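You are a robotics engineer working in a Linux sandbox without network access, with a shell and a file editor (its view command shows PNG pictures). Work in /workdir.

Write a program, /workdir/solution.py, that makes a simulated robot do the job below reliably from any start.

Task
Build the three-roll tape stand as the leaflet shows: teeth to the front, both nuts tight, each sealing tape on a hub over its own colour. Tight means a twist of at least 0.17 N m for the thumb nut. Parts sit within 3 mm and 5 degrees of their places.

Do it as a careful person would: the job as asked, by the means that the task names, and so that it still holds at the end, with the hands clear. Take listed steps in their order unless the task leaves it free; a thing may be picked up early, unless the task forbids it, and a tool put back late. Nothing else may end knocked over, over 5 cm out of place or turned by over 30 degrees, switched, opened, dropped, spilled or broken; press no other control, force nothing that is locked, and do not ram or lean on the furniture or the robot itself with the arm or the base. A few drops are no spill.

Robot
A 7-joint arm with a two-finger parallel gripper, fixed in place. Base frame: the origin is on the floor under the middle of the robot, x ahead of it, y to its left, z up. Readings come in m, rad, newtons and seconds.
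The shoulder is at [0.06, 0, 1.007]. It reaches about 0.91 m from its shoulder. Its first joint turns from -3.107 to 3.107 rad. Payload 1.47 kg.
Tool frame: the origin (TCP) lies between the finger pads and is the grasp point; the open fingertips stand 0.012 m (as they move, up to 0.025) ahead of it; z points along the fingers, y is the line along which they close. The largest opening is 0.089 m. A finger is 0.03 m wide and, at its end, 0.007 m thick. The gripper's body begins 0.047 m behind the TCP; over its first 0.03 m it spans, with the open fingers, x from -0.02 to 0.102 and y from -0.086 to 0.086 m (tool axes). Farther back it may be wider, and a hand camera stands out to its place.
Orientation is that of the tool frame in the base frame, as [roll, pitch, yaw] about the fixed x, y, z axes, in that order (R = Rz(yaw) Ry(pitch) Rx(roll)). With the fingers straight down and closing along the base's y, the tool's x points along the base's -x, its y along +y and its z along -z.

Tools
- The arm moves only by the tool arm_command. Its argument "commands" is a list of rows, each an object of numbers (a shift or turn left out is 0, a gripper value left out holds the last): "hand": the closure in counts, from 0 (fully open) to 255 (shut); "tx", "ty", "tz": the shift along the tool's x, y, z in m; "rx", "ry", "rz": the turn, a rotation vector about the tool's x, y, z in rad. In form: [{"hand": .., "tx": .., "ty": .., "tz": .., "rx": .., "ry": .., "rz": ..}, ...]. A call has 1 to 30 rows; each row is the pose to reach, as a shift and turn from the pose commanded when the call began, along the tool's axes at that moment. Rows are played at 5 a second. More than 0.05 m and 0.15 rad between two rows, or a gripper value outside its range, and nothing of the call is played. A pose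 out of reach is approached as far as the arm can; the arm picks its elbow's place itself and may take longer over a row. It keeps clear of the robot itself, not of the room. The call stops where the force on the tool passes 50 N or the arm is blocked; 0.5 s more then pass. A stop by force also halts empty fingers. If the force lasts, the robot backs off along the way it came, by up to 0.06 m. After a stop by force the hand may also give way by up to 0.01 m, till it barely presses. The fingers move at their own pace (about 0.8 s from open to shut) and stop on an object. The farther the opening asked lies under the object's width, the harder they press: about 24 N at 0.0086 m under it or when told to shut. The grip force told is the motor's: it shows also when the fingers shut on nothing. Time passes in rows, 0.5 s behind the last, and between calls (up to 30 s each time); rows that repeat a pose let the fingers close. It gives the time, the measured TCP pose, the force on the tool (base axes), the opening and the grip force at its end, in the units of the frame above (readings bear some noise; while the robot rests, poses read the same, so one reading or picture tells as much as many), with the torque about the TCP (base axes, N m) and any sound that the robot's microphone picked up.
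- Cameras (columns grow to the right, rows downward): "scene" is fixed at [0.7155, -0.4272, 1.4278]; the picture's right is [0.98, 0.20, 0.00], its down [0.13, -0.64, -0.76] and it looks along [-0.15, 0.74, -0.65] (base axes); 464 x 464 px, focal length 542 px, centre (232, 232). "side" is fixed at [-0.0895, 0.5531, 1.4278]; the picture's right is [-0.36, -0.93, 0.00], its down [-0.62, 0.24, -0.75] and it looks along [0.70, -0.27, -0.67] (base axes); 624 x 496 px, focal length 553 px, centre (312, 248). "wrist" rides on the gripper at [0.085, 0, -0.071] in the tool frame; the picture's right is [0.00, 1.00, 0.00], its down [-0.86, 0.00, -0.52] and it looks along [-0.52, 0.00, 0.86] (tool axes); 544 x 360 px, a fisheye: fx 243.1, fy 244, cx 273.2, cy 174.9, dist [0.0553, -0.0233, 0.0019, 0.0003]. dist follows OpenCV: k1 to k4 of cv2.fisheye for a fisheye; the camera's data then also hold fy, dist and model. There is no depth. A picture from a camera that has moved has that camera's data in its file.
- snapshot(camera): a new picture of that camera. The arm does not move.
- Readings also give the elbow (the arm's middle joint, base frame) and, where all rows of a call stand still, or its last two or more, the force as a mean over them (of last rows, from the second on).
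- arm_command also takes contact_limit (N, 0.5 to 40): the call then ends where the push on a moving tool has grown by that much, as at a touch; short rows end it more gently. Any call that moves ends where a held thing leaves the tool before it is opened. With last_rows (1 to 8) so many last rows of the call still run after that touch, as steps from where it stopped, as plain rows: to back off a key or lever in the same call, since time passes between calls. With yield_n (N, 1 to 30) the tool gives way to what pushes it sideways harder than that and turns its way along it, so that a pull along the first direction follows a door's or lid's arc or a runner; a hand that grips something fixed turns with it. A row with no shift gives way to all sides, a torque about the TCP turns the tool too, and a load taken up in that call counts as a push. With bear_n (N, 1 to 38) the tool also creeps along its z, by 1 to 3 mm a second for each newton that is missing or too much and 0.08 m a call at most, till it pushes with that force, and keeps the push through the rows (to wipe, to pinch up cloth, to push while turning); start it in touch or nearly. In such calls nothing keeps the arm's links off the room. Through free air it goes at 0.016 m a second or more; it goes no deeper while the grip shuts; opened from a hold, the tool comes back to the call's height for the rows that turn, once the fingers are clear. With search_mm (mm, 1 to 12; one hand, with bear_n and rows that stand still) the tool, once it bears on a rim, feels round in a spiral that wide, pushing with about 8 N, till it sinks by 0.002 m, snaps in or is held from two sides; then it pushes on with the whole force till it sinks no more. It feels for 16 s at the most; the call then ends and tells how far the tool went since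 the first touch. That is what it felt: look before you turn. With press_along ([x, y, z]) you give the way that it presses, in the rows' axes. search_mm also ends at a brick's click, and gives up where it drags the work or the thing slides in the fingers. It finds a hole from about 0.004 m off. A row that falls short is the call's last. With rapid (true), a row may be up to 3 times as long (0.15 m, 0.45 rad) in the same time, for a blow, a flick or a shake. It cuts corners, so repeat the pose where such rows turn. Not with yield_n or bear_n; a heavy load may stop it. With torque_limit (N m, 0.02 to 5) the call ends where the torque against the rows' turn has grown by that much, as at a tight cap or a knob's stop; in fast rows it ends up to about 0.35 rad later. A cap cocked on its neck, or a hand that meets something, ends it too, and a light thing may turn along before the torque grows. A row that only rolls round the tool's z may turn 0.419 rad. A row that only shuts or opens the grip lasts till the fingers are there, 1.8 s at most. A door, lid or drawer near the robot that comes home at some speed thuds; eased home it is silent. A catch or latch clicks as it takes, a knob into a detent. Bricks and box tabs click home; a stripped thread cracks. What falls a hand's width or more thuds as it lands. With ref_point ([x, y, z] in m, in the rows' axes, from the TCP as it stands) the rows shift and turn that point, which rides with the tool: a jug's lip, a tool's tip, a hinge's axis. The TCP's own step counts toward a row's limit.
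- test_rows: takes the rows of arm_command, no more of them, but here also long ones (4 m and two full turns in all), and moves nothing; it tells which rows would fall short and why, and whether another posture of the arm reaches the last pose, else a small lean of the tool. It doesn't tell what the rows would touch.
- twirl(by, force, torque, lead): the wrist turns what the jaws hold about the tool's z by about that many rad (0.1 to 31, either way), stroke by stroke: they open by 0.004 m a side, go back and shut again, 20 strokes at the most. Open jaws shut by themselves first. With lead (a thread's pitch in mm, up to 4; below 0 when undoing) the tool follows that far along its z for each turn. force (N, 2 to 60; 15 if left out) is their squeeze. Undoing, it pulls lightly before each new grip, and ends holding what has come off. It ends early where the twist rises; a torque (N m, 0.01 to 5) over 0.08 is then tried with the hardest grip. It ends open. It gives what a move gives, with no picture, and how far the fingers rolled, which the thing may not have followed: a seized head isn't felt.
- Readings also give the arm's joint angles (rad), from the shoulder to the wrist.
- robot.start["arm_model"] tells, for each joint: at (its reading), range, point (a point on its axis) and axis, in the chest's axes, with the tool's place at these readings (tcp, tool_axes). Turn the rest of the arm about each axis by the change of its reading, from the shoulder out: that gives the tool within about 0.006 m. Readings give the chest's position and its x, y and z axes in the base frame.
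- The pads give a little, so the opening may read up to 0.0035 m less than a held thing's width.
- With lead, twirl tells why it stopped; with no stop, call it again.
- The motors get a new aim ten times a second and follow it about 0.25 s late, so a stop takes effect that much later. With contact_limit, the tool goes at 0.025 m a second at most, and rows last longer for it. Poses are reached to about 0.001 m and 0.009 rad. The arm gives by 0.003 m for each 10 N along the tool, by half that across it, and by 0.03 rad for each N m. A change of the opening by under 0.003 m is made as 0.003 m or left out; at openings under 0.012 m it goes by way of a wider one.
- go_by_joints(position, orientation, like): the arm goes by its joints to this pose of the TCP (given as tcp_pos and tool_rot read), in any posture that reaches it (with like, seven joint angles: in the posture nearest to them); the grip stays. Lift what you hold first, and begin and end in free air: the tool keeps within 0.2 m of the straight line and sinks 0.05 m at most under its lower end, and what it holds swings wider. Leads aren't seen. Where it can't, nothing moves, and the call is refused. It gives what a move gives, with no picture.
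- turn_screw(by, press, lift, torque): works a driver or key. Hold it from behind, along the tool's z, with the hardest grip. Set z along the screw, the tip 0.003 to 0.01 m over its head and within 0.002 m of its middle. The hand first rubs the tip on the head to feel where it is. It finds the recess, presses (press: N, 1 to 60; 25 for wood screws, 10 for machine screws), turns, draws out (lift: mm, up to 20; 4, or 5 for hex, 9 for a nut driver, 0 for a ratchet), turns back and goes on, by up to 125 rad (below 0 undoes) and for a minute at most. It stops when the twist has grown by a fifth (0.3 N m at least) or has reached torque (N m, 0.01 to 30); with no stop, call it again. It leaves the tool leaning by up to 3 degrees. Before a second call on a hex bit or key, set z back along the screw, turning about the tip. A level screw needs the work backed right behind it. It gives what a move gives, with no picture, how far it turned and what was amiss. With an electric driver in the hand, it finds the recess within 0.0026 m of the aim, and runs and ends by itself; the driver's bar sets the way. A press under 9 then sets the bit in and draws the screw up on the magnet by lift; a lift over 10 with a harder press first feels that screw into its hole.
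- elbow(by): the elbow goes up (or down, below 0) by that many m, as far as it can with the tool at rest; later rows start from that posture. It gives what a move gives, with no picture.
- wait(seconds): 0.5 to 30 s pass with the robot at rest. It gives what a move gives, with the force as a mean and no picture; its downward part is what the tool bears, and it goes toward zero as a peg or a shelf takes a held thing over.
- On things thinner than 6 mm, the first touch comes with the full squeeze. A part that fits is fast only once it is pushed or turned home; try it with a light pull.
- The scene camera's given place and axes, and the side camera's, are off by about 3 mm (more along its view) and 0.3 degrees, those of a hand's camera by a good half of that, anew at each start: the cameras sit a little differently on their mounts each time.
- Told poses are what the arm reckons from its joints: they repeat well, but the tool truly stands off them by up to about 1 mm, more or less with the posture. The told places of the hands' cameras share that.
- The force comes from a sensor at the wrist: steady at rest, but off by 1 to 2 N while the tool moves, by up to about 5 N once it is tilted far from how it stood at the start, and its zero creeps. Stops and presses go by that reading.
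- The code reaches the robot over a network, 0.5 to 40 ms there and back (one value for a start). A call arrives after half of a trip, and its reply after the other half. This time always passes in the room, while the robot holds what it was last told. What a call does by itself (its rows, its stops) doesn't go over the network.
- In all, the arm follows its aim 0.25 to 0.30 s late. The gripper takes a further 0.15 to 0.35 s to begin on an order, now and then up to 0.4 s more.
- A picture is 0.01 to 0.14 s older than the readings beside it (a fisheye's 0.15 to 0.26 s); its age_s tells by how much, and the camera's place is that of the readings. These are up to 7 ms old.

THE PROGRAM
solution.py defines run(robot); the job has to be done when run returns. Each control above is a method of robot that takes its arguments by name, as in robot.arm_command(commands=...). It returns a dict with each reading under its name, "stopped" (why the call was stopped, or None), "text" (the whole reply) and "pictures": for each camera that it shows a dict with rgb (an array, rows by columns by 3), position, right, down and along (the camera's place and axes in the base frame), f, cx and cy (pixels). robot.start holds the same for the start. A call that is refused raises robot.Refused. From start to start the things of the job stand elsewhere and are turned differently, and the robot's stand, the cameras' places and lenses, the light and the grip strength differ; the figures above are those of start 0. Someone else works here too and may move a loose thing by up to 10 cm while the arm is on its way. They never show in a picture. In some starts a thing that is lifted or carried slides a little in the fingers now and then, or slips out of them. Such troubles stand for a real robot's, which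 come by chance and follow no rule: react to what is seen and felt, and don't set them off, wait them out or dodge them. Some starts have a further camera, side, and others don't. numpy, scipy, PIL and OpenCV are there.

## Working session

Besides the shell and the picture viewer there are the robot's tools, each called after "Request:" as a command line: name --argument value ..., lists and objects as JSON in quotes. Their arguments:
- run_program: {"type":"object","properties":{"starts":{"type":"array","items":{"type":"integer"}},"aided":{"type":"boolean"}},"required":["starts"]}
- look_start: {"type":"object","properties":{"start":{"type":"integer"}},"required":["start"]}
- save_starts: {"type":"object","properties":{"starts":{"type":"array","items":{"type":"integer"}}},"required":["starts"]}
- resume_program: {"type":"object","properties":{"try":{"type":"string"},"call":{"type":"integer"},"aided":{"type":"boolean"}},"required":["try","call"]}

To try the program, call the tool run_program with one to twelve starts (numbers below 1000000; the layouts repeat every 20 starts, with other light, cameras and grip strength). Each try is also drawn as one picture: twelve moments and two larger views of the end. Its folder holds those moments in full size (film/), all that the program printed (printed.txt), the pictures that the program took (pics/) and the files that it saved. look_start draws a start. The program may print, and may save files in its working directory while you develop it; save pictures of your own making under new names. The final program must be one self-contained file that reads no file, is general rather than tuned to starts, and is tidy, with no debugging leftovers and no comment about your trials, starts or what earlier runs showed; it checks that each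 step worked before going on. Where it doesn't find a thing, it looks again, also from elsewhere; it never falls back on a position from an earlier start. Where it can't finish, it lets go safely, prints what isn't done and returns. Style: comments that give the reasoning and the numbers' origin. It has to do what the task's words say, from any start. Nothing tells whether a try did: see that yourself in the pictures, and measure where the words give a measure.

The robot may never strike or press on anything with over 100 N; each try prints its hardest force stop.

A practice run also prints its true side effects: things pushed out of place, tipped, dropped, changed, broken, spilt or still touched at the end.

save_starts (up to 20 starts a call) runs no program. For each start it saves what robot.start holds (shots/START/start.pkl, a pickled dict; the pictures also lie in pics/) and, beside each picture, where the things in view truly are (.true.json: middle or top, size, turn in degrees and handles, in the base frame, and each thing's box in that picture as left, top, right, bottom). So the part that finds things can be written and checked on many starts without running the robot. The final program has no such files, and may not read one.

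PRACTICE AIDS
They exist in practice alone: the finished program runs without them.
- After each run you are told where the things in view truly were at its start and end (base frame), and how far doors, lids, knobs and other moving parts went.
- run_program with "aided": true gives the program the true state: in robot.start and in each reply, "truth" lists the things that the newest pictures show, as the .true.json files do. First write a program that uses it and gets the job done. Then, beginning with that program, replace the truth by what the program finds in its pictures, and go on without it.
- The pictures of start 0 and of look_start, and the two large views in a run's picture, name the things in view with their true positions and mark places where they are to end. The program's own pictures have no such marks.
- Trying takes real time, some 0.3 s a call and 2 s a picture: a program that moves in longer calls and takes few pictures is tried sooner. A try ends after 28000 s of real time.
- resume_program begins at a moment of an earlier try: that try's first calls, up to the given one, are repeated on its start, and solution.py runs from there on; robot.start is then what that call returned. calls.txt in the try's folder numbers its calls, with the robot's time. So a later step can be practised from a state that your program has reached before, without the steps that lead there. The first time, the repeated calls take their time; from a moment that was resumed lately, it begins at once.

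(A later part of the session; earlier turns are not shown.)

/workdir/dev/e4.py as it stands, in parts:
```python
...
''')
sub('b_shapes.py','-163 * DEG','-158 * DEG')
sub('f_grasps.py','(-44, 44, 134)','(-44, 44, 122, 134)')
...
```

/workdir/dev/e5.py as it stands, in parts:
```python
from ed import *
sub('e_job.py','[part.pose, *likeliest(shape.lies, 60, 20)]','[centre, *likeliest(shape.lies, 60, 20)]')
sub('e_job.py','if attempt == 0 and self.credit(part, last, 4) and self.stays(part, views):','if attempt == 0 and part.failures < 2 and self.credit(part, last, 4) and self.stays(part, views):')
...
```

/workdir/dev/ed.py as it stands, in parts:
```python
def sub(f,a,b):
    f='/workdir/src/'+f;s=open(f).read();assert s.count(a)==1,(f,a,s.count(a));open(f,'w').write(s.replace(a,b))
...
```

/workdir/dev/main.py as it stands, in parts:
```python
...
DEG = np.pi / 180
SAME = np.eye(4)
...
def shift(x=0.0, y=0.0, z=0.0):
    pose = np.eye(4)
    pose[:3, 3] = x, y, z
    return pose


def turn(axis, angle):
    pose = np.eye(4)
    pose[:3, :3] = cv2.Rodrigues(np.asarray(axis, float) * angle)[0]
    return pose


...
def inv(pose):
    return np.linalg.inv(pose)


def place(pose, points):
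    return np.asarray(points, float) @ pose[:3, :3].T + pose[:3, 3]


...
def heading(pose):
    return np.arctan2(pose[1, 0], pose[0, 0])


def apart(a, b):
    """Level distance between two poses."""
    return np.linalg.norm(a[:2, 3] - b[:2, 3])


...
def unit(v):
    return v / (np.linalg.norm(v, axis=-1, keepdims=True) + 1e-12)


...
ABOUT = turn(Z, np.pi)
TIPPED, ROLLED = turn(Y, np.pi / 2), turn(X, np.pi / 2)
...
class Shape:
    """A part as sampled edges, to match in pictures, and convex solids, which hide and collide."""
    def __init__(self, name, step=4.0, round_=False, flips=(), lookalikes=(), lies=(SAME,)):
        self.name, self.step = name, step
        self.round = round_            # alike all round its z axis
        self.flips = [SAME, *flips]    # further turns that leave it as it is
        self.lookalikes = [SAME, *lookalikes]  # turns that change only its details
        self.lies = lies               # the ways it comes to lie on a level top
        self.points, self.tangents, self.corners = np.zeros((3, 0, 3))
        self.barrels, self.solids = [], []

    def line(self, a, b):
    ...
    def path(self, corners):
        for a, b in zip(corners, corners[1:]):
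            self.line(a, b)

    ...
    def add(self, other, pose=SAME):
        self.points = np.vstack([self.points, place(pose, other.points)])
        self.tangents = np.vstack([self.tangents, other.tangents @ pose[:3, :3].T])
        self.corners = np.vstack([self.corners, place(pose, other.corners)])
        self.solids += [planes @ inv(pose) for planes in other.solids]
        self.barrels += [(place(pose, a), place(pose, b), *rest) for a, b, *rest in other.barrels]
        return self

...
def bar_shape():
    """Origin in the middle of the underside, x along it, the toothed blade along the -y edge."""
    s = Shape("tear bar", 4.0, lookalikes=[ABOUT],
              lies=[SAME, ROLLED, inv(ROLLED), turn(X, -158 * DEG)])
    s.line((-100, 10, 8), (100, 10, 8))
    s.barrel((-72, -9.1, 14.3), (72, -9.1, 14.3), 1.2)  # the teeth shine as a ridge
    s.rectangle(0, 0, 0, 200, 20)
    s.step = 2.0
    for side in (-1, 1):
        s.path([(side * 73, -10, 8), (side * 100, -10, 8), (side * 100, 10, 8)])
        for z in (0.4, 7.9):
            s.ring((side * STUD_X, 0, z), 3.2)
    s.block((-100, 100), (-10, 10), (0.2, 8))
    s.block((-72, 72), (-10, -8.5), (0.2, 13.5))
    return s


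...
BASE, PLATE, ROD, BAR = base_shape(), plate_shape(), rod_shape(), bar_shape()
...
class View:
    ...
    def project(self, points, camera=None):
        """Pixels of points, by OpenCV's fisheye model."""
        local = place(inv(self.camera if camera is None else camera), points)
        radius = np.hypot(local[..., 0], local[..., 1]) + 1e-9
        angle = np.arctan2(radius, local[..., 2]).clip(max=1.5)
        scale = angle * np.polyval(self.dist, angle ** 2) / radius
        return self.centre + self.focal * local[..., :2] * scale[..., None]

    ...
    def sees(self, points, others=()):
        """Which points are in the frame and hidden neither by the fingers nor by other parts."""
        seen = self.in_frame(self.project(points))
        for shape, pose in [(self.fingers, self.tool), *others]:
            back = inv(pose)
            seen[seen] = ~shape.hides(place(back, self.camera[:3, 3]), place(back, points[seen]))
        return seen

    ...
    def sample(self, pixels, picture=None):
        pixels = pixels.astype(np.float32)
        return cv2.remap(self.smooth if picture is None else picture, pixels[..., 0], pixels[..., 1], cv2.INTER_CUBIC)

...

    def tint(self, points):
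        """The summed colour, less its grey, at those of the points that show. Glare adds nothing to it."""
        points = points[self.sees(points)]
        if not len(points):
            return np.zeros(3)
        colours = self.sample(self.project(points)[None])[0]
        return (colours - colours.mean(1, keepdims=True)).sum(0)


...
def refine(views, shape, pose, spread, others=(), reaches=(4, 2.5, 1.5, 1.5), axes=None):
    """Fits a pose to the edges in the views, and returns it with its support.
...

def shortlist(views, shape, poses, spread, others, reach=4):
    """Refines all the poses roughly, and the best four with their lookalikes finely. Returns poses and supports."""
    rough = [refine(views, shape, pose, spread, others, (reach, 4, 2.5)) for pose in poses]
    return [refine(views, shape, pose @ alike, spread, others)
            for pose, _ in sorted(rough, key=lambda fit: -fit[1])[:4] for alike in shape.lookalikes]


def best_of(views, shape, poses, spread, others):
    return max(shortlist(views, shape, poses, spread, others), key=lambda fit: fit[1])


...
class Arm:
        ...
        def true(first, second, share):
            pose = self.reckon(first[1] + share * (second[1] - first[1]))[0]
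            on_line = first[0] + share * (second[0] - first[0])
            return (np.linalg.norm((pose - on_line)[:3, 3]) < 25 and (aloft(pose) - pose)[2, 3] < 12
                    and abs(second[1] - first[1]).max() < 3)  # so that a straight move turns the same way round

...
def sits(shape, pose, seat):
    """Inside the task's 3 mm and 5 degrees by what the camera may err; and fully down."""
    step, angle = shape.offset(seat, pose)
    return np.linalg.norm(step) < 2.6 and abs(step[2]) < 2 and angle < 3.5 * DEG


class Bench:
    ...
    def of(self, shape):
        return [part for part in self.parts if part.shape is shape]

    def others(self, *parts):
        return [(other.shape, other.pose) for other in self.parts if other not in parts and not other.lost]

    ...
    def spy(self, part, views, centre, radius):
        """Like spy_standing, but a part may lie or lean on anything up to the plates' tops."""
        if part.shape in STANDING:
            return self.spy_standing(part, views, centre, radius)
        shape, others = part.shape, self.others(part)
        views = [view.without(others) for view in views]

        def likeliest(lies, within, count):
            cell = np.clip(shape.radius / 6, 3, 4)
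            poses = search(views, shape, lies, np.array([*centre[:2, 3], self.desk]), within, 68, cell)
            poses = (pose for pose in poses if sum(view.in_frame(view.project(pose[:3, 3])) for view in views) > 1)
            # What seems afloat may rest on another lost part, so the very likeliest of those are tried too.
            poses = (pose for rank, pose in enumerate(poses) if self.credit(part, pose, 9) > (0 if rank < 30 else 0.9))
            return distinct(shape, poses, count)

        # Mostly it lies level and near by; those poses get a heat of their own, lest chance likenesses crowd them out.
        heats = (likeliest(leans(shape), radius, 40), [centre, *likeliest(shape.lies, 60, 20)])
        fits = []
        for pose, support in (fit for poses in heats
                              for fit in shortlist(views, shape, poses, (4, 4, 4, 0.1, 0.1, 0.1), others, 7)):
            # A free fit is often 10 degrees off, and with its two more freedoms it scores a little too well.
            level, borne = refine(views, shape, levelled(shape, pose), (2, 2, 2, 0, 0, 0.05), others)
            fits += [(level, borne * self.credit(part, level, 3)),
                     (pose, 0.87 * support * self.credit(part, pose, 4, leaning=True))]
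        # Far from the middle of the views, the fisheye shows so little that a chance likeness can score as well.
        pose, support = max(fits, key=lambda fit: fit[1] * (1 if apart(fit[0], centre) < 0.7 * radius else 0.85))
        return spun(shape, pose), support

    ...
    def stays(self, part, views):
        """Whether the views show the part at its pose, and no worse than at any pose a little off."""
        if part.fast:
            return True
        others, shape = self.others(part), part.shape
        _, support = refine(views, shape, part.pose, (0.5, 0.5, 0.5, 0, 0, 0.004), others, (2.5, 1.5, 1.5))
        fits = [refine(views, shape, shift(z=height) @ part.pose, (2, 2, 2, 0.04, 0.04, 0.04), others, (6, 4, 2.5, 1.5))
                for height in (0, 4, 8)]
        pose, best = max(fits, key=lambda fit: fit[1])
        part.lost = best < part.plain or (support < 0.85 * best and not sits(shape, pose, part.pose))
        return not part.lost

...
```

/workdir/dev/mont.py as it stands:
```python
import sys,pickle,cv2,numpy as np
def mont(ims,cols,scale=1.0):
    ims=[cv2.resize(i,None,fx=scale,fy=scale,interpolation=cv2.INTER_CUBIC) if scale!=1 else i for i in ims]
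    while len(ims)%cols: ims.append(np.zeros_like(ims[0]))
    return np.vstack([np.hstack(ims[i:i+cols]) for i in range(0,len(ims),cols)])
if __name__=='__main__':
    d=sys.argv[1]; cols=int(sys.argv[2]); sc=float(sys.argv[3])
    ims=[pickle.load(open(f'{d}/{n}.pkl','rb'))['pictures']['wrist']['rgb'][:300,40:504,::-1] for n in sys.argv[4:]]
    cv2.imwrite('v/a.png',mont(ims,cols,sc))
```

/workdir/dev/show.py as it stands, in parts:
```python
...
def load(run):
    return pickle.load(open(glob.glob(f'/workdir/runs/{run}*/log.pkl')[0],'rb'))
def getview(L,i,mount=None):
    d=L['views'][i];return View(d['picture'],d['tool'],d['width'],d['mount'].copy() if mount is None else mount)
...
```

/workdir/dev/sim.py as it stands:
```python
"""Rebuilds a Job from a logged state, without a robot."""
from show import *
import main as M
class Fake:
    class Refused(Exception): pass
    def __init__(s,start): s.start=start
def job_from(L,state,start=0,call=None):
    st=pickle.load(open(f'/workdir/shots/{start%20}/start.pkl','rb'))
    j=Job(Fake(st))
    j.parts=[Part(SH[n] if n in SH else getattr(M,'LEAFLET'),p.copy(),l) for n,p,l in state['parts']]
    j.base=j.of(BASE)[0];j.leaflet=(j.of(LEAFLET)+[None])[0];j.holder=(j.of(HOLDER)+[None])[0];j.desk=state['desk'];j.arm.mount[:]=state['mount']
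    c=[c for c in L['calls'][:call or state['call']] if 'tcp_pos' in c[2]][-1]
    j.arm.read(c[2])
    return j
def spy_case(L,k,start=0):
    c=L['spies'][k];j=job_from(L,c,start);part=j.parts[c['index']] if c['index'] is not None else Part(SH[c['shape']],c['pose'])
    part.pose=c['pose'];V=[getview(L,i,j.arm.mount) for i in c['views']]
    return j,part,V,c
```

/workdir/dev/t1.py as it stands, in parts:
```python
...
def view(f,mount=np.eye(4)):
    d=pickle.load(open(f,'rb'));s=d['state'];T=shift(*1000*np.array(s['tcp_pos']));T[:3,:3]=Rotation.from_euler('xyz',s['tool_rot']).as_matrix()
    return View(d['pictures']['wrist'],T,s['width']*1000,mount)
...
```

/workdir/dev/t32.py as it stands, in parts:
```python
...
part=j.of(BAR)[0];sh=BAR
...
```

```bash
cd /workdir && cat dev/show.py dev/rec.py dev/drops.py; ls shots | head -50; python - <<'E'
import json,glob
for s in range(20):
    T={}
    for f in glob.glob(f'shots/{s}/pics/*.true.json'):
        d=json.load(open(f))
        d=d if isinstance(d,list) else d.get('things',d)
        for t in d:
            T.setdefault(t['name'],[]).append(t)
    if s==0: print({k:v[0] for k,v in T.items()})
    print(s,{k:sorted({round(t.get('turn',t.get('yaw',0)) or 0) for t in v}) for k,v in T.items() if any(w in k for w in ('bar','rest','plate','rack'))})
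E
```

```text
from main import *
import pickle,sys,glob,os
from mont import mont
np.set_printoptions(precision=2,suppress=True,linewidth=200)
SH={s.name:s for s in (BASE,PLATE,ROD,BAR,NUT,HUB,TAPE,RACK,ROLL,CRADLE,HOLDER,LEAFLET)}
def load(run):
    return pickle.load(open(glob.glob(f'/workdir/runs/{run}*/log.pkl')[0],'rb'))
def getview(L,i,mount=None):
    d=L['views'][i];return View(d['picture'],d['tool'],d['width'],d['mount'].copy() if mount is None else mount)
def draw(v,items,sc=2,box=(40,0,504,312),gain=1.0):
    im=cv2.resize((v.rgb[:,:,::-1]*gain).clip(0,255).astype(np.uint8),None,fx=sc,fy=sc,interpolation=cv2.INTER_CUBIC)
    for sh,p,col in items:
        P,_=sh.outline(place(inv(p),v.camera[:3,3]));P=place(p,P)
        if sh.name!='pads':P=P[v.sees(P)]
        for u in v.project(P): cv2.circle(im,tuple((((u+.5)*sc-.5)*8).astype(int).tolist()),8 if sc>2 else 6,col,-1,cv2.LINE_AA,3)
    x0,y0,x1,y1=[int(b*sc) for b in box];return im[y0:y1,x0:x1]
def byview(L,i,sc=2,box=(40,0,504,312),gain=1.3,only_last=True):
    F=[f for f in L['fits'] if i in f['views']]
    v=getview(L,i,F[-1]['mount'] if F else None)
    if only_last:
        G=[]
        for f in F: G=[g for g in G if g['shape']!=f['shape'] or apart(g['after'],f['after'])>10]+[f]
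        F=G
    im=np.ascontiguousarray(draw(v,[(SH[f['shape']],f['after'],(0,255,255) if f['shape']=='base' else (0,255,0)) for f in F if f['shape'] in SH],sc,box,gain))
    cv2.putText(im,f"{i} "+' '.join('%.2f'%f['support'] for f in F)[:60],(5,18),0,.55,(255,255,255),2);return im
if __name__=='__main__':
    L=load(sys.argv[1]);cols=int(sys.argv[2]);sc=float(sys.argv[3])
    cv2.imwrite('/workdir/v/a.png',mont([byview(L,int(i),sc) for i in sys.argv[4:]],cols))
"""Development recorder: keeps every view, fit and call of a run, and logs the job's decisions."""
import sys,pickle,json,time,contextlib,traceback
import numpy as np
LOG={'views':[],'fits':[],'calls':[],'spies':[],'states':[]}
NAMES={'base':'tape stand base','tape on its hub':'sealing tape'}
def truth_near(M,part,pose=None):
    c=part.shape.corners;c=M.place(part.pose if pose is None else pose,(c.min(0)+c.max(0))/2)
    L=[t for d in [k[2] for k in LOG['calls'] if k[0]=='snapshot'][-1:] for t in d.get('truth',[]) if t['name']==NAMES.get(part.shape.name,part.shape.name)]
    if not L: return ''
    t=min(L,key=lambda t:np.linalg.norm(np.array(t['centre'])*1000-c))
    return f"err {(c-np.array(t['centre'])*1000).round(0)} tilt {t['tilt']}"
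def g6(M,a,b): return (M.gap(a,b)*[1,1,1,1e3,1e3,1e3]).round(1)
def install(M,robot):
    np.set_printoptions(precision=1,suppress=True,linewidth=200)
    t0=time.time()
    def say(*a): print(f"[{len(LOG['calls'])} v{len(LOG['views'])-1} {time.time()-t0:.0f}s]",*a)
    init=M.View.__init__
    def vinit(s,picture,tool,width,mount,heeded=None):
        init(s,picture,tool,width,mount,heeded)
        if heeded is not None: s.n=[i for i,d in enumerate(LOG['views']) if d['picture'] is picture][0];return
        s.n=len(LOG['views'])
        LOG['views'].append(dict(picture=picture,tool=tool.copy(),width=width,mount=mount.copy()))
    M.View.__init__=vinit
    ref=M.refine;last=[0]
    def refine(views,shape,pose,*a,**k):
        p,q=ref(views,shape,pose,*a,**k);last[0]=q
        return p,q
    M.refine=refine
    def keep(views,part,pose,q): LOG['fits'].append(dict(views=[v.n for v in views],shape=part.shape.name,after=pose.copy(),support=q,mount=views[0].mount.copy()))
    def state(s): return dict(parts=[(p.shape.name,p.pose.copy(),p.lost) for p in s.parts],more=[{k:v for k,v in vars(p).items() if k not in('shape','pose','lost')} for p in s.parts],tapes=[s.parts.index(t) for t in s.tapes],held=s.held is not None,desk=s.desk,mount=s.arm.mount.copy(),call=len(LOG['calls']))
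    def wrap(cls,name):
        f=getattr(cls,name)
        def deco(g): setattr(cls,name,lambda s,*a,**k:g(f,s,*a,**k))
        return deco
    @wrap(M.Bench,'refit')
    def _(f,s,part,views,*a):
        b=part.pose;r=f(s,part,views,*a);keep(views,part,part.pose,last[0])
        say('  refit',part.shape.name,g6(M,b,part.pose),'%.2f'%last[0],'' if r else 'WEAK '+truth_near(M,part));return r
    bo=M.best_of
    def best_of(views,shape,poses,*a):
        p,q=bo(views,shape,poses,*a);part=M.Part(shape,poses[0]);keep(views,part,p,q)
        say('  best',shape.name,p[:3,3].round(0),'up',p[2,:3].round(2).tolist(),'%.2f'%q,truth_near(M,part,p));return p,q
    M.best_of=best_of
    for nm in ('spy','spy_standing'):
      @wrap(M.Bench,nm)
      def _(f,s,part,views,centre,radius,**k):
        LOG['spies'].append(dict(state(s),shape=part.shape.name,pose=part.pose.copy(),views=[v.n for v in views],centre=centre.copy(),radius=radius,k=k,index=s.parts.index(part) if part in s.parts else None));n=len(LOG['spies'])-1
        p,q=f(s,part,views,centre,radius,**k);LOG['spies'][n]['found']=(p,q);say('spy',n,'r',radius,part.shape.name,p[:3,3].round(0),'up',p[2,:3].round(2).tolist(),'%.2f'%q,truth_near(M,part,p));return p,q
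    @wrap(M.Bench,'stays')
    def _(f,s,part,views):
        if part.fast: return f(s,part,views)
        Q=[];M.refine=lambda *a,**k:(Q.append(ref(*a,**k)),Q[-1])[1]
        try: r=f(s,part,views)
        finally: M.refine=refine
        p,q=max(Q[1:],key=lambda t:t[1]);keep(views,part,part.pose,Q[0][1])
        say('  stays' if r else '  GONE',part.shape.name,len(views),'%.2f/%.2f'%(Q[0][1],q),g6(M,part.pose,p).round().astype(int),truth_near(M,part));return r
    @wrap(M.Handler,'regrip')
    def _(f,s,view):
        b=s.grip;f(s,view);p=s.held;q=ref([view],p.shape,p.pose,(.1,.1,.1,0,0,0),reaches=(1.5,))[1];keep([view],p,p.pose,q)
        d=(M.gap(np.eye(4),s.grip@M.inv(b))*[1,1,1,1e3,1e3,1e3]).round(1)
        say('  held',p.shape.name,d,'%.2f'%q,'w%.1f'%s.arm.width,truth_near(M,p),'SLID' if np.linalg.norm(d[:3])>2.5 else '')
    @wrap(M.Handler,'choose')
    def _(f,s,part,*a):
        w=f(s,part,*a)
        say('choose',part.shape.name,w and ('cost %.1f w%d lean %.0f/%.0f room %.1f'%(w.grasp.cost,w.grasp.width,*[np.degrees(np.arcsin((p@w.grasp.pose)[2,0])) for p in (w.start,w.end)],s.room(w.start@w.grasp.pose,w.grasp,part)),w.end[:3,3].round().tolist(),w.end[2,:3].round(1).tolist()));return w
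    @wrap(M.Arm,'feel')
    def _(f,s,*a):
        n=len(LOG['calls']);r=f(s,*a);say('  feel left %.1f'%r,'calls',len(LOG['calls'])-n,s.force);return r
    @wrap(M.Handler,'offer')
    def _(f,s,target,seat):
        r=f(s,target,seat);say('  offer',r,s.held and g6(M,target.pose@seat,s.arm.pose@s.grip));return r
    @wrap(M.Handler,'rake')
    def _(f,s,part):
        b=part.pose;r=f(s,part);say('RAKE',part.shape.name,r,b[:3,3].round(),(part.pose-b)[:3,3].round());return r
    @wrap(M.Job,'find_tape')
    def _(f,s,tape):
        f(s,tape);say('tape is',tape.shape.name,tape.pose[:3,3].round(),tape.pose[2,:3].round(2))
    @wrap(M.Job,'advance')
    def _(f,s):
        LOG['states'].append(state(s));say('ADVANCE',[x.name for x in s.progress()[0]][:1],[p.shape.name for p in s.parts if p.lost]);return f(s)
    @wrap(M.Job,'tighten')
    def _(f,s,nut,seat):
        n=len(LOG['calls']);f(s,nut,seat)
        say('  tight',nut.tight,[(round(c[2]['fingers rolled'],1),(c[2]['stopped'] or '')[4:9]) for c in LOG['calls'][n:] if c[0]=='twirl'],[c[2]['wrist_torque'][2] for c in LOG['calls'][n:] if c[0]=='arm_command' and c[1]['commands'][-1]['rz']==.075])
    return say
class Spy:
    def __init__(s,r,cap): s.t0=time.time();s.cap=cap;s.r=r; s.start=r.start; s.Refused=r.Refused
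    def __getattr__(s,n):
        def f(**k):
            if time.time()-s.t0>s.cap: raise TimeoutError('real time cap')
            try: d=getattr(s.r,n)(**k)
            except s.r.Refused as e:
                LOG['calls'].append((n,k,{'refused':str(e)},len(LOG['views'])));print('REFUSED',n,e,k if n!='arm_command' else '');raise
            LOG['calls'].append((n,k,{a:b for a,b in d.items() if a not in('pictures','text')},len(LOG['views'])))
            for a in set(d)-KNOWN:
                if not a.startswith(('stopped in','stops so')) and SEEN.get(a)!=d[a]: SEEN.update({a:d[a]} if 'hardest' in a else {});print('NEWKEY',len(LOG['calls']),n,a,d[a])
            if d.get('stopped') and 'contact_limit' not in k and n!='twirl': print('   STOP',len(LOG['calls']),n,d['stopped'][:90])
            return d
        return f
SEEN={}
KNOWN={'taken','stopped','text','t','tcp_pos','tool_rot','ft_force','wrist_torque','width','grasp_force','joint angles','elbow','chest position','chest axes','pictures','truth','mean force','fingers rolled','strokes',"joints allow a turn about the tool's z of",'the tool went since the first touch'}
def main(M,robot,hook=None,cap=1800):
    out=open('log.txt','w',buffering=1)
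    try:
        with contextlib.redirect_stdout(out):
            say=install(M,robot);LOG['start']={k:v for k,v in robot.start.items() if k!='pictures'}
            if hook: hook(M,say)
            M.run(Spy(robot,cap))
    except Exception as e:
        traceback.print_exc(file=out);print('FAILED',repr(e))
    finally:
        pickle.dump(LOG,open('log.pkl','wb'));out.close()
        print(open('log.txt').read().splitlines()[-1][:200])
"""Development harness: opens the fingers on the way now and then, to practise the recoveries."""
import numpy as np,time,os
def make(chances,stop_after=None,skip_nuts=False,most=4,tilt=False):
    def hook(M,say):
        rng=np.random.default_rng(int(time.time()*1000)%2**31+os.getpid());done=[]
        carry=M.Handler.carry
        def c(s,end,above):
            p=s.held;a=s.arm
            if p not in done and len(done)<most and M.apart(end,p.pose)>60 and rng.random()<chances.get(p.shape.name,0):
                done.append(p);f=rng.uniform(0,1.1);goal=s.aloft(s.tool_for(M.shift(z=above)@end))
                def at(f):
                    f=min(f,1);g=M.gap(a.pose,goal);P=a.pose@M.nudge(g*f);P[:3,3]=a.pose[:3,3]+f*(goal[:3,3]-a.pose[:3,3]);return s.aloft(P)
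                P,Q=at(f),at(f+rng.uniform(0,90)/M.apart(a.pose,goal))
                if tilt: P=s.aloft(M.spot(P)@M.turn(M.Z,M.heading(P))@M.DOWN@M.turn(M.Y,rng.uniform(-.3,.8))@M.turn(M.X,rng.uniform(-.6,.6)))
                try:
                    s.go(P)
                except M.Trouble as e:
                    say('harness',e);return carry(s,end,above)
                a.jaws(min(s.grasp.width+25,89));a.rest();a.jaws(0)
                say('DROP',p.shape.name,'f %.2f'%f,(a.pose@s.grip)[:3,3].round())
                try: s.go(Q)
                except M.Trouble: pass
                raise M.Trouble('dropped on purpose')
            return carry(s,end,above)
        M.Handler.carry=c
        progress=M.Job.progress
        def m(s):
            L,S=progress(s)
            if skip_nuts: L=[x for x in L if 'nut' not in x.name]
            if stop_after: L=[x for x in L if any(n in x.name for n in stop_after)]
            return L,S
        M.Job.progress=m
    return hook
def resumed(runs,then=None,moves=150):
    """Takes the job's state from the log of the try that is being resumed."""
    import glob,pickle,rec
    def hook(M,say):
        init=M.Job.__init__;found={}
        def i(s,robot):
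            now=robot.start
            for f in [f for r in runs for f in glob.glob(f'/workdir/runs/{r}*/log.pkl')]:
                L=pickle.load(open(f,'rb'))
                k=[n for n,c in enumerate(L['calls']) if abs(c[2].get('t',-9)-now['t'])<40 and np.allclose(c[2]['tcp_pos'],now['tcp_pos'],atol=4e-4)]
                S=[st for st in L['states'] if any(0<=st['call']-n-1<=2 for n in k)]
                if S: break
            st=S[0];n=int(f.split('start')[1].split('/')[0].split('_')[0]);say('resuming',f,st['call'])
            first=L.get('start') or pickle.load(open(f'/workdir/shots/{n%20}/start.pkl','rb'))
            robot.start=dict(first);init(s,robot);s.arm.read(now);rec.LOG['start']={k:v for k,v in first.items() if k!='pictures'}
            SH={x.name:x for x in vars(M).values() if isinstance(x,M.Shape)}
            s.parts=[M.Part(SH[a],p.copy(),l) for a,p,l in st['parts']]
            for p,d in zip(s.parts,st.get('more',[])): vars(p).update(d)
            if 'more' not in st:
                for p in s.parts: p.strayed=p.shape is M.PLATE and abs(p.pose[2,2])<.99
            s.base=s.of(M.BASE)[0];s.leaflet=(s.of(M.LEAFLET)+[None])[0];s.holder=s.of(M.HOLDER)[0];s.desk=st['desk'];s.arm.mount[:]=st['mount']
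            s.tapes=[s.parts[k] for k in st['tapes']] if 'tapes' in st else s.of(M.TAPE)
            s.panorama=[M.View(d['picture'],d['tool'],d['width'],s.arm.mount) for d in L['views'][:3]]
        M.Job.__init__=i
        M.Job.survey=lambda s:(0,0);M.Job.match_colours=lambda s,a,b:None
        adv=M.Job.advance;count=[0]
        def a(s):
            count[0]+=1;return count[0]<=moves and adv(s)
        M.Job.advance=a
        if then: then(M,say)
    return hook
0
1
10
11
12
13
14
15
16
17
18
19
2
3
4
5
6
7
8
9
{'tape stand base': {'name': 'tape stand base', 'centre': [0.628, 0.269, 0.769], 'size': [0.208, 0.144, 0.079], 'yaw': 118.0, 'tilt': 0, 'foot_top_z': [0.73, 0.809], 'box': [388, 143, 497, 261]}, 'cheek plate': {'name': 'cheek plate', 'centre': [0.418, 0.555, 0.764], 'size': [0.012, 0.12, 0.056], 'yaw': -36.0, 'tilt': 0, 'foot_top_z': [0.736, 0.792], 'box': [545, 96, 557, 129]}, 'sealing tape': {'name': 'sealing tape', 'centre': [0.778, 0.061, 0.767], 'size': [0.058, 0.058, 0.024], 'yaw': -51.0, 'tilt': 0, 'foot_top_z': [0.755, 0.779], 'box': [324, 253, 356, 281]}, 'roll hub': {'name': 'roll hub', 'centre': [0.661, 0.062, 0.756], 'size': [0.031, 0.031, 0.04], 'yaw': -51.0, 'tilt': 0, 'foot_top_z': [0.736, 0.776], 'box': [342, 212, 361, 234]}, 'guide rod': {'name': 'guide rod', 'centre': [0.352, 0.419, 0.75], 'size': [0.17, 0.014, 0.014], 'yaw': -39.0, 'tilt': 9, 'foot_top_z': [0.742, 0.758], 'box': [495, 36, 556, 121]}, 'tear bar': {'name': 'tear bar', 'centre': [0.321, 0.38, 0.754], 'size': [0.2, 0.02, 0.015], 'yaw': -39.0, 'tilt': 0, 'foot_top_z': [0.746, 0.761], 'box': [476, 4, 555, 112]}, 'thumb nut': {'name': 'thumb nut', 'centre': [0.419, 0.197, 0.737], 'size': [0.024, 0.024, 0.014], 'yaw': -133.0, 'tilt': 0, 'foot_top_z': [0.73, 0.744], 'box': [438, 80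, 456, 99]}, 'roll holder': {'name': 'roll holder', 'centre': [0.76, 0.083, 0.742], 'size': [0.14, 0.256, 0.025], 'yaw': -51.0, 'tilt': 0, 'foot_top_z': [0.73, 0.755], 'box': [285, 193, 370, 290]}}
0 {'cheek plate': [-36, 144], 'tear bar': [-39]}
1 {'cheek plate': [-53, 127], 'tear bar': [-41]}
2 {'cheek plate': [-49, 131], 'tear bar': [-47], 'bar holder': [-47]}
3 {'cheek plate': [-89, 91], 'tear bar': [-91]}
4 {'cheek plate': [-37, 143], 'tear bar': [-50], 'bar holder': [-50]}
5 {'cheek plate': [-35, 145], 'tear bar': [-59]}
6 {'cheek plate': [-48, 132], 'tear bar': [-73]}
7 {'cheek plate': [-56, 124], 'tear bar': [-46], 'bar holder': [-46]}
8 {'cheek plate': [-49, 131], 'tear bar': [-50]}
9 {'cheek plate': [-38, 142], 'tear bar': [-39], 'bar holder': [-39]}
10 {'cheek plate': [-41, 139], 'tear bar': [-32], 'bar holder': [-32]}
11 {'cheek plate': [-104, 76], 'tear bar': [-86]}
12 {'cheek plate': [-49, 131], 'tear bar': [-49], 'bar holder': [-49]}
13 {'cheek plate': [-20, 160], 'tear bar': [-42]}
14 {'cheek plate': [-38, 142], 'tear bar': [-54]}
15 {'cheek plate': [-26, 154], 'tear bar': [-46], 'bar holder': [-46]}
16 {'cheek plate': [-45, 135], 'tear bar': [-51]}
17 {'cheek plate': [-52, 128], 'tear bar': [-42]}
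18 {'cheek plate': [-79, 101], 'tear bar': [-95]}
19 {'cheek plate': [-29, 151], 'tear bar': [-30], 'bar holder': [-30]}
```

```bash
cd /workdir/dev && export OMP_NUM_THREADS=1 && ls ../runs | tail -40 | tr '\n' ' '; (python t41.py $(ls ../runs | grep -E 'start(12[5-9]|13[0-4])' | head -5) > /tmp/a.txt &  python t41.py $(ls ../runs | grep -E 'start(12[5-9]|13[0-4])' | tail -n +6) > /tmp/b.txt; wait); cat /tmp/a.txt /tmp/b.txt
```

```text
034_start114 034_start115 034_start116 034_start117 034_start118 034_start119 034_start431773 034_start52861 034_start7340 034_start90402 035_start106 036_start106 037_start100 037_start106 037_start10815 037_start11919 037_start2006 037_start3100 037_start4207 037_start5313 037_start6417 037_start7508 037_start8611 037_start9704 038_start120 038_start121 038_start122 038_start123 038_start124 038_start125 038_start126 038_start137 039_start127 039_start128 039_start129 039_start130 039_start131 039_start132 039_start133 039_start134 start125 10 tilt 158 up 0.57 low 3.0 down 0.76 low 0.4 [0.03 0.01 0.02]
start125 11 tilt 158 up 0.52 low 1.9 down 0.52 low -2.0 [0.03 0.01 0.01]
start125 12 tilt 158 up 0.55 low 2.8 down 0.65 low -0.1 [0.03 0.01 0.01]
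start126 13 tilt 0 up 0.49 low 16.0 down 0.55 low 9.4 [0.04 0.05 0.06]
start127 6 tilt 158 up 0.64 low 1.2 down 0.67 low -1.1 [0.01 0.01 0.01]
start128 10 tilt 158 up 0.39 low -0.2 down 0.63 low -0.9 [0.01 0.06 0.01]
start128 11 tilt 158 up 0.44 low 0.8 down 0.62 low -0.2 [0.02 0.01 0.02]
start128 12 tilt 158 up 0.47 low 1.3 down 0.62 low -0.4 [0.03 0.01 0.01]
start129 6 tilt 0 up 0.65 low -0.0 down 0.60 low -6.2 [0.06 0.11 0.08]
start130 8 tilt 0 up 0.44 low -1.5 down 0.50 low -7.8 [0.04 0.05 0.07]
start131 6 tilt 180 up 0.52 low 13.5 down 0.65 low 6.7 [0.01 0.01 0.01]
start131 7 tilt 180 up 0.50 low 12.1 down 0.58 low 5.4 [0.01 0.01 0.01]
start131 10 tilt 0 up 0.59 low 16.1 down 0.52 low 8.2 [0.06 0.04 0.05]
start132 6 tilt 158 up 0.53 low 2.2 down 0.66 low 0.1 [0.01 0.01 0.01]
start132 7 tilt 158 up 0.46 low 2.4 down 0.66 low -0.1 [0.02 0.02 0.01]
start132 8 tilt 158 up 0.51 low 2.6 down 0.67 low 0.3 [0.02 0.02 0.01]
start134 6 tilt 158 up 0.66 low 4.7 down 0.67 low -2.6 [0.01 0.01 0.02]
start134 7 tilt 158 up 0.56 low 3.4 down 0.55 low 0.1 [0.01 0.01 0.01]
```

```bash
cd /workdir/dev && export OMP_NUM_THREADS=1 && cat > t43.py <<'E'
from sim import *
import sys
ROW=np.array([(x,-9.1,14.3) for x in np.arange(-68,68,.5)])
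def ripple(v,P):
    ok=v.sees(P)
    if ok.sum()<80: return np.nan
    u=v.project(P);n=unit(u[-1]-u[0])[::-1]*(1,-1)
    S=v.sample(u+np.arange(-1,2)[:,None,None]*n).mean(2)
    B=cv2.blur(S,(21,1))
    return np.median((abs(S-B)/(B+25))[:,ok],axis=1).max()
out=[]
for f in sorted(glob.glob('/workdir/runs/0[23]*/log.pkl'))[int(sys.argv[1])::2]:
    if int(f.split('/')[-2][:3])<29: continue
    try: L=pickle.load(open(f,'rb'))
    except Exception: continue
    snaps=[c[2] for c in L['calls'] if c[0]=='snapshot'];seen=set()
    for x in L['fits']:
        if x['shape']!='tear bar' or x['after'][2,2]<.9 or tuple(x['views']) in seen or x['support']<.35: continue
        seen.add(tuple(x['views']))
        V=[getview(L,i,x['mount']) for i in x['views']];p=x['after']
        T=[t for i in x['views'] if i<len(snaps) for t in snaps[i].get('truth',[]) if t['name']=='tear bar']
        if T:
            t=T[-1];d=(np.degrees(heading(p))-t['yaw']+180)%360-180
            state='down' if t['tilt']>100 else 'side' if t['tilt']>30 else 'ok' if abs(d)<20 else 'rev' if abs(d)>160 else 'odd'
            if np.linalg.norm(np.array(t['centre'])*1000-place(p,(0,0,7.5)))>12: state='away'
        else: state='?'
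        a=[ripple(v,place(p,ROW)) for v in V];b=[ripple(v,place(p@ABOUT,ROW)) for v in V]
        out.append((f.split('/')[-2],x['views'],state,round(p[2,3]-730),a,b))
pickle.dump(out,open(f'/tmp/rip{sys.argv[1]}.pkl','wb'))
E
(python t43.py 0 & python t43.py 1; wait); python - <<'E'
import pickle,numpy as np,warnings
warnings.simplefilter('ignore')
O=pickle.load(open('/tmp/rip0.pkl','rb'))+pickle.load(open('/tmp/rip1.pkl','rb'))
import collections
G=collections.defaultdict(list)
for r,V,st,z,a,b in O:
    A,B=np.nanmedian(a),np.nanmedian(b)
    G[(st,len(V),'hi' if z>75 else 'seat' if z>52 else 'lo')].append((A/B,A,B,r,V))
for k in sorted(G):
    R=np.array([g[0] for g in G[k]]);ok=~np.isnan(R)
    print(k,len(R),'nan',(~ok).sum(),'ratio',np.percentile(R[ok],[0,5,25,50,100]).round(2) if ok.any() else '', 'A',np.nanpercentile([g[1] for g in G[k]],[0,5,50,100]).round(3),'B',np.nanpercentile([g[2] for g in G[k]],[0,50,95,100]).round(3))
for k in G:
    if k[1]==3:
        for g in sorted(G[k])[:4]: print(k,np.round(g[:3],3),g[3:])
E
```

```text
('away', 3, 'lo') 11 nan 0 ratio [0.88 0.92 1.06 1.25 1.39] A [0.012 0.012 0.013 0.015] B [0.009 0.011 0.013 0.014]
('down', 1, 'hi') 8 nan 0 ratio [0.23 0.24 0.36 0.45 0.87] A [0.011 0.011 0.012 0.018] B [0.016 0.028 0.046 0.046]
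('down', 1, 'lo') 6 nan 0 ratio [0.77 0.83 1.02 1.12 1.62] A [0.008 0.008 0.01  0.013] B [0.006 0.008 0.011 0.011]
('down', 1, 'seat') 2 nan 0 ratio [0.31 0.31 0.34 0.37 0.43] A [0.006 0.006 0.007 0.009] B [0.019 0.02  0.021 0.022]
('down', 2, 'lo') 3 nan 0 ratio [0.84 0.88 1.05 1.25 1.29] A [0.008 0.009 0.009 0.01 ] B [0.007 0.008 0.01  0.01 ]
('down', 3, 'seat') 3 nan 0 ratio [0.38 0.43 0.64 0.9  1.53] A [0.007 0.007 0.008 0.015] B [0.005 0.017 0.021 0.022]
('ok', 1, 'hi') 145 nan 0 ratio [ 0.62  1.05  1.54  2.61 13.33] A [0.031 0.035 0.069 0.312] B [0.011 0.026 0.06  0.108]
('ok', 1, 'lo') 111 nan 0 ratio [ 2.13  2.43  3.57  5.11 17.94] A [0.035 0.042 0.069 0.172] B [0.007 0.014 0.021 0.024]
('ok', 1, 'seat') 41 nan 0 ratio [1.03 1.23 1.74 2.68 7.24] A [0.038 0.043 0.08  0.198] B [0.014 0.03  0.046 0.072]
('ok', 2, 'lo') 55 nan 0 ratio [ 2.34  2.75  3.72  5.17 16.43] A [0.035 0.045 0.068 0.156] B [0.008 0.013 0.02  0.022]
('ok', 3, 'lo') 54 nan 0 ratio [2.54 2.64 3.29 3.97 8.49] A [0.035 0.041 0.055 0.108] B [0.008 0.014 0.021 0.023]
('ok', 3, 'seat') 13 nan 0 ratio [ 0.73  0.8   1.35  2.46 19.65] A [0.031 0.038 0.066 0.108] B [0.005 0.026 0.058 0.059]
('rev', 1, 'hi') 4 nan 0 ratio [0.21 0.21 0.22 0.26 0.45] A [0.013 0.014 0.024 0.032] B [0.028 0.099 0.139 0.142]
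('rev', 1, 'lo') 4 nan 0 ratio [0.15 0.16 0.19 0.28 0.36] A [0.014 0.014 0.016 0.022] B [0.043 0.071 0.091 0.093]
('rev', 1, 'seat') 1 nan 0 ratio [0.09 0.09 0.09 0.09 0.09] A [0.013 0.013 0.013 0.013] B [0.147 0.147 0.147 0.147]
('rev', 2, 'lo') 2 nan 0 ratio [0.16 0.17 0.2  0.24 0.32] A [0.014 0.014 0.016 0.018] B [0.055 0.071 0.086 0.087]
('rev', 3, 'lo') 2 nan 0 ratio [0.26 0.27 0.29 0.31 0.36] A [0.016 0.016 0.019 0.023] B [0.059 0.062 0.065 0.065]
('ok', 3, 'lo') [2.544 0.059 0.023] ('039_start133', [9, 10, 11])
('ok', 3, 'lo') [2.589 0.046 0.018] ('032_start78', [9, 10, 11])
('ok', 3, 'lo') [2.607 0.053 0.02 ] ('032_start82', [9, 10, 11])
('ok', 3, 'lo') [2.655 0.056 0.021] ('032_start75', [9, 10, 11])
('rev', 3, 'lo') [0.263 0.016 0.059] ('038_start137', [9, 10, 11])
('rev', 3, 'lo') [0.356 0.023 0.065] ('030_start69', [9, 10, 11])
('ok', 3, 'seat') [0.729 0.043 0.059] ('038_start126', [121, 122, 123])
('ok', 3, 'seat') [0.842 0.031 0.037] ('038_start124', [72, 73, 74])
('ok', 3, 'seat') [0.951 0.055 0.058] ('038_start126', [118, 119, 120])
('ok', 3, 'seat') [1.353 0.066 0.049] ('038_start125', [90, 91, 92])
('away', 3, 'lo') [0.876 0.012 0.014] ('038_start126', [103, 104, 105])
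('away', 3, 'lo') [0.959 0.012 0.012] ('038_start126', [82, 83, 84])
('away', 3, 'lo') [1.028 0.012 0.011] ('038_start126', [100, 101, 102])
('away', 3, 'lo') [1.096 0.013 0.012] ('038_start126', [85, 86, 87])
('down', 3, 'seat') [0.381 0.008 0.022] ('039_start134', [34, 35, 36])
('down', 3, 'seat') [0.899 0.015 0.017] ('039_start134', [37, 38, 39])
('down', 3, 'seat') [1.531 0.007 0.005] ('039_start127', [27, 28, 29])
```

```bash
cd /workdir/dev && cat ed.py t32.py t31.py && python - <<'E'
import sys
sys.path.insert(0,'/workdir/dev')
from ed import *
sub('b_shapes.py','''        self.lies = lies               # the ways it comes to lie on a level top
        self.points, self.tangents, self.corners = np.zeros((3, 0, 3))
''','''        self.lies = lies               # the ways it comes to lie on a level top
        self.overturns = []            # turns onto its back that look much the same from above
        self.points, self.tangents, self.corners, self.teeth = np.zeros((4, 0, 3))
''')
sub('b_shapes.py','''    s = Shape("tear bar", 4.0, lookalikes=[ABOUT],
              lies=[SAME, ROLLED, inv(ROLLED), turn(X, -158 * DEG)])
''','''    on_back = turn(X, -158 * DEG)  # on its teeth and its rear edge
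    s = Shape("tear bar", 4.0, lookalikes=[ABOUT], lies=[SAME, ROLLED, inv(ROLLED), on_back])
    s.overturns = [shift(0, 2.2, 11.2) @ ABOUT @ on_back @ alike for alike in s.lookalikes]
    s.teeth = np.array([(x, -9.1, 14.3) for x in np.arange(-68, 68, 0.5)])
''')
sub('c_vision.py','''    def tint(self, points):''','''    def flicker(self, row):
        """By what share the brightness varies from point to point of a straight row, or a pixel beside it."""
        pixels = self.project(row)
        normal = unit(pixels[-1] - pixels[0])[::-1] * (1, -1)
        strips = self.sample(pixels + np.arange(-1, 2)[:, None, None] * normal).mean(2)
        level = cv2.blur(strips, (21, 1))
        return np.median((abs(strips - level) / (level + 25))[:, self.sees(row)], axis=1).max()

    def tint(self, points):''')
sub('c_vision.py','''def shortlist(views, shape, poses, spread, others, reach=4):
    """Refines all the poses roughly, and the best four with their lookalikes finely. Returns poses and supports."""
    rough = [refine(views, shape, pose, spread, others, (reach, 4, 2.5)) for pose in poses]
    return [refine(views, shape, pose @ alike, spread, others)
            for pose, _ in sorted(rough, key=lambda fit: -fit[1])[:4] for alike in shape.lookalikes]


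def best_of(views, shape, poses, spread, others):
    return max(shortlist(views, shape, poses, spread, others), key=lambda fit: fit[1])
''','''def glitter(views, shape, pose):
    """From 0.8 to 1.2 as teeth show where this pose has them on top; 1 if the views can't tell.

    The bar's edges are much the same whichever way round it lies. But its teeth make the brightness
    flicker by over 0.03, and a plain edge by under 0.025.
    """
    row = place(pose, shape.teeth)
    flickers = [view.flicker(row) for view in views if len(row) and pose[2, 2] > 0.7 and view.sees(row).sum() > 80]
    return np.clip((np.median(flickers) / 0.027) ** 0.25, 0.8, 1.2) if flickers else 1.0


def shortlist(views, shape, poses, spread, others, alikes, reach):
    """Refines all the poses roughly, and the best four with their lookalikes finely. Returns poses and supports."""
    rough = [refine(views, shape, pose, spread, others, (reach, 4, 2.5)) for pose in poses]
    return [refine(views, shape, pose @ alike, spread, others)
            for pose, _ in sorted(rough, key=lambda fit: -fit[1])[:4] for alike in alikes]


def best_of(views, shape, poses, spread, others):
    return max(shortlist(views, shape, poses, spread, others, shape.lookalikes, 4),
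               key=lambda fit: fit[1] * glitter(views, shape, fit[0]))
''')
sub('e_job.py','''        fits = []
        for pose, support in (fit for poses in heats
                              for fit in shortlist(views, shape, poses, (4, 4, 4, 0.1, 0.1, 0.1), others, 7)):
''','''        fits, alikes = [], shape.lookalikes + shape.overturns
        for pose, support in (fit for poses in heats
                              for fit in shortlist(views, shape, poses, (4, 4, 4, 0.1, 0.1, 0.1), others, alikes, 7)):
''')
sub('e_job.py','''        pose, support = max(fits, key=lambda fit: fit[1] * (1 if apart(fit[0], centre) < 0.7 * radius else 0.85))
''','''        pose, support = max(fits, key=lambda fit: fit[1] * glitter(views, shape, fit[0])
                            * (1 if apart(fit[0], centre) < 0.7 * radius else 0.85))
''')
sub('e_job.py','''        part.lost = best < part.plain or (support < 0.85 * best and not sits(shape, pose, part.pose))
''','''        part.lost = (best < part.plain or (support < 0.85 * best and not sits(shape, pose, part.pose))
                     or max(glitter(views, shape, at) for at in (pose, part.pose)) < 0.92)
''')
E
cd /workdir && sh dev/build.sh; grep -n shortlist dev/*.py | grep -v main.py
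```

```text
def sub(f,a,b):
    f='/workdir/src/'+f;s=open(f).read();assert s.count(a)==1,(f,a,s.count(a));open(f,'w').write(s.replace(a,b))
def between(f,a,z,b):
    """replace from the start of a up to (not including) z"""
    f='/workdir/src/'+f;s=open(f).read();assert s.count(a)==1,(f,a,s.count(a));i=s.index(a);j=s.index(z,i+len(a)) if z else len(s);open(f,'w').write(s[:i]+b+s[j:])
"""why is the bar stuck?"""
from sim import *
import sys,time
from collections import Counter
def stage(run,start):
    L=pickle.load(open(f'/workdir/runs/{run}/log.pkl','rb'))
    for st in L['states']:
        j=job_from(L,st,start)
        if len([n for n in j.of(PLATE) if n.pose[2,3]>742])==4 and j.of(ROD)[0].pose[2,3]>770 and j.of(BAR)[0].pose[2,3]<760 and not any(p.lost for p in j.parts): return j
j=stage(sys.argv[1],int(sys.argv[2]))
part=j.of(BAR)[0];sh=BAR
0 and print([ (p.shape.name,p.pose[:3,3].round().tolist()) for p in j.parts])
P=list(j.places(part));print([len(p) for p in P])
for lie in sh.lies:
    at=P[0][-1]
    part.pose=shift(*at[:2,3],j.desk)@shift(z=-sh.span(lie)[0])@turn(Z,heading(at))@lie
    n=[g for g in j.handling[sh].turning if j.easiest(part,[part.pose],g,30)[0] is not None]
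    print(lie[2,:3].round(2),'start grasps',len(n),'handy',j.handy(part,part.pose,j.handling[sh].fitting))
    for k,ends in enumerate(P):
        w=j.choose(part,n,ends,DROP)
        w and print('   ',k,len(ends),w and ((w.start@w.grasp.pose)[2,:3].round(2),(w.end@w.grasp.pose)[2,:3].round(2),w.grasp.width,round(w.grasp.cost,2)))
"""every part in every lie, in the open: does a chain of shunts end in a fitting grasp?"""
from sim import *
import sys,time
def stage(run,start):
    L=pickle.load(open(f'/workdir/runs/{run}/log.pkl','rb'))
    for st in L['states']:
        j=job_from(L,st,start)
        if len([n for n in j.of(NUT) if n.pose[2,3]>790])==1 and not any(p.lost for p in j.parts): return j
def chain(j,part):
    out=[]
    for _ in range(5):
        sh=part.shape
        if sh in (TAPE,ROLL):
            if abs(part.pose[2,3]-j.desk-37)<3 and (sh is TAPE or part.pose[2,2]>.9): return out+['OK']
        elif j.handy(part,part.pose,j.handling[sh].fitting): return out+['OK']
        for ends in j.places(part):
            w=ends and j.choose(part,j.handling[sh].turning,ends,DROP)
            if w: break
        else: return out+['STUCK']
        e=w.end;out.append('%s c%.1f'%(e[2,:3].round(1).tolist(),w.grasp.cost))
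        part.pose=settled(sh,e)
    return out+['LOOP']
run,start=sys.argv[1],int(sys.argv[2])
j=stage(run,start)
nut=[n for n in j.of(NUT) if n.pose[2,3]<790][0];j.parts.remove(nut)
for name in sys.argv[3:]:
    sh=getattr(M,name)
    part=Part(sh,shift(0,0,0));j.parts.append(part)
    gone=j.of(TAPE)[0] if sh in (TAPE,ROLL) else None
    if gone: j.parts.remove(gone)
    lies=list(sh.lies)+([DOWN] if sh in (ROLL,PLATE) else [])+([ROLLED,inv(ROLLED)] if sh is PLATE else [])
    at=shift(*nut.pose[:2,3],j.desk)
    for lie in lies:
        P=[at@shift(z=-sh.span(lie)[0])@y@lie for y in yaws(30)]
        part.pose=max(P,key=lambda p:min(separation(sh,p,s,q) for s,q in j.others(part)))
        t=time.time();print(name,lie[2,:3].round(2).tolist(),chain(j,part),'%.0fs'%(time.time()-t),flush=True)
    j.parts.remove(part)
    if gone: j.parts.append(gone)
dev/cases.py:17:    F=shortlist(V1,sh,P,(2,2,2,.1,.1,.1),others,7);F=[f for f in F if np.linalg.norm(place(f[0],mid)-c)<4] or [(P[0],0)]
dev/e4.py:16:                              for fit in shortlist(views, shape, poses, (4, 4, 4, 0.1, 0.1, 0.1), others, 7)):
dev/main_old.py:677:def shortlist(views, shape, poses, spread, others, reach=4):
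dev/main_old.py:685:    return max(shortlist(views, shape, poses, spread, others), key=lambda fit: fit[1])
dev/main_old.py:1082:            for pose, support in shortlist(views, shape, poses[:25], (4, 4, 4, 0.1, 0.1, 0.1), others, 7):
```

```bash
cd /workdir/dev && export OMP_NUM_THREADS=1 && sed -i 's/others,7);F=/others,sh.lookalikes,7);F=/' cases.py && cat > t44.py <<'E'
"""survey decisions for bar and plates, and their margins"""
from sim import *
import sys
for f in sorted(glob.glob('/workdir/runs/0[23]*/log.pkl'))[int(sys.argv[1])::2]:
    if int(f.split('/')[-2][:3])<29: continue
    L=pickle.load(open(f,'rb'))
    if not L['states'] or L['states'][0]['call']<20: continue
    n=int(f.split('start')[1].split('/')[0].split('_')[0]);j=job_from(L,L['states'][0],n)
    T=[t for g in glob.glob(f'/workdir/shots/{n%20}/pics/*.true.json') for t in (lambda d:d if isinstance(d,list) else d['things'])(json.load(open(g)))] if (json:=__import__('json')) else 0
    out=[]
    for part in j.of(BAR)+j.of(PLATE):
        x=[x for x in L['fits'] if x['shape']==part.shape.name and len(x['views'])==3][0]
        V=[getview(L,i,x['mount']) for i in x['views']]
        F=[refine(V,part.shape,part.pose@l,(2,2,1,0,0,.02),j.others(part)) for l in part.shape.lookalikes]
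        m=[s*glitter(V,part.shape,p) for p,s in F]
        t=min((t for t in T if t['name']==part.shape.name),key=lambda t:np.hypot(*(np.array(t['centre'][:2])*1000-part.pose[:2,3])))
        same=np.cos(heading(part.pose)-np.radians(t['yaw']))>0
        out.append(round(float((m[0]-m[1])*(1 if same else -1)),2))
    print(f.split('/')[-2],out,flush=True)
E
(python t44.py 0 > /tmp/a.txt & python t44.py 1 > /tmp/b.txt; wait); cat /tmp/a.txt /tmp/b.txt | paste - - 
```

```text
029_start51 [0.37, 0.36, 0.33, 0.39, 0.39]	029_start53 [0.31, 0.35, 0.38, 0.34, 0.37]
029_start55 [0.21, 0.39, 0.39, 0.39, 0.36]	029_start57 [0.32, 0.31, 0.34, 0.38, 0.38]
029_start59 [0.23, 0.37, 0.39, 0.36, 0.37]	030_start61 [0.28, 0.35, 0.38, 0.37, 0.41]
030_start63 [0.38, 0.42, 0.42, 0.38, 0.42]	030_start65 [0.23, 0.33, 0.36, 0.33, 0.37]
030_start67 [0.31, 0.34, 0.33, 0.32, 0.38]	030_start69 [0.15, 0.38, 0.39, 0.41, 0.42]
030_start71 [0.34, 0.39, 0.37, 0.38, 0.39]	032_start72 [0.25, 0.31, 0.34, 0.32, 0.34]
032_start74 [0.33, 0.4, 0.4, 0.4, 0.36]	032_start76 [0.25, 0.38, 0.39, 0.38, 0.42]
032_start78 [0.2, 0.29, 0.29, 0.3, 0.3]	032_start80 [0.21, 0.34, 0.37, 0.36, 0.39]
032_start82 [0.22, 0.38, 0.43, 0.39, 0.42]	038_start120 [0.24, 0.39, 0.37, 0.34, 0.37]
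038_start122 [0.36, 0.42, 0.45, 0.41, 0.42]	038_start124 [0.3, 0.17, 0.18, 0.2, 0.28]
038_start126 [0.2, 0.33, 0.34, 0.34, 0.35]	039_start127 [0.3, 0.37, 0.42, 0.37, 0.42]
039_start129 [0.35, 0.41, 0.42, 0.4, 0.43]	039_start131 [0.34, 0.35, 0.37, 0.35, 0.4]
039_start133 [0.21, 0.39, 0.38, 0.38, 0.37]	029_start50 [0.36, 0.43, 0.45, 0.43, 0.46]
029_start52 [0.4, 0.38, 0.4, 0.38, 0.39]	029_start54 [0.42, 0.38, 0.39, 0.45, 0.35]
029_start56 [0.41, 0.41, 0.43, 0.39, 0.46]	029_start58 [0.44, 0.43, 0.4, 0.44, 0.39]
030_start60 [0.23, 0.31, 0.31, 0.3, 0.23]	030_start62 [0.44, 0.43, 0.43, 0.43, 0.45]
030_start64 [0.32, 0.34, 0.35, 0.33, 0.39]	030_start66 [0.28, 0.35, 0.4, 0.37, 0.4]
030_start68 [0.22, 0.37, 0.44, 0.4, 0.38]	030_start70 [0.26, 0.32, 0.37, 0.32, 0.37]
032_start73 [0.26, 0.37, 0.38, 0.37, 0.35]	032_start75 [0.25, 0.36, 0.39, 0.38, 0.35]
032_start77 [0.32, 0.33, 0.37, 0.34, 0.41]	032_start79 [0.28, 0.36, 0.36, 0.36, 0.35]
032_start81 [0.21, 0.36, 0.4, 0.37, 0.42]	032_start83 [0.41, 0.42, 0.44, 0.44, 0.43]
038_start121 [0.35, 0.37, 0.41, 0.37, 0.39]	038_start123 [0.42, 0.4, 0.44, 0.42, 0.43]
038_start125 [0.43, 0.38, 0.41, 0.44, 0.43]	038_start137 [0.18, 0.4, 0.42, 0.38, 0.43]
039_start128 [0.34, 0.34, 0.39, 0.36, 0.38]	039_start130 [0.23, 0.36, 0.41, 0.37, 0.39]
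039_start132 [0.38, 0.39, 0.42, 0.38, 0.37]	039_start134 [0.37, 0.38, 0.42, 0.41, 0.4]
```

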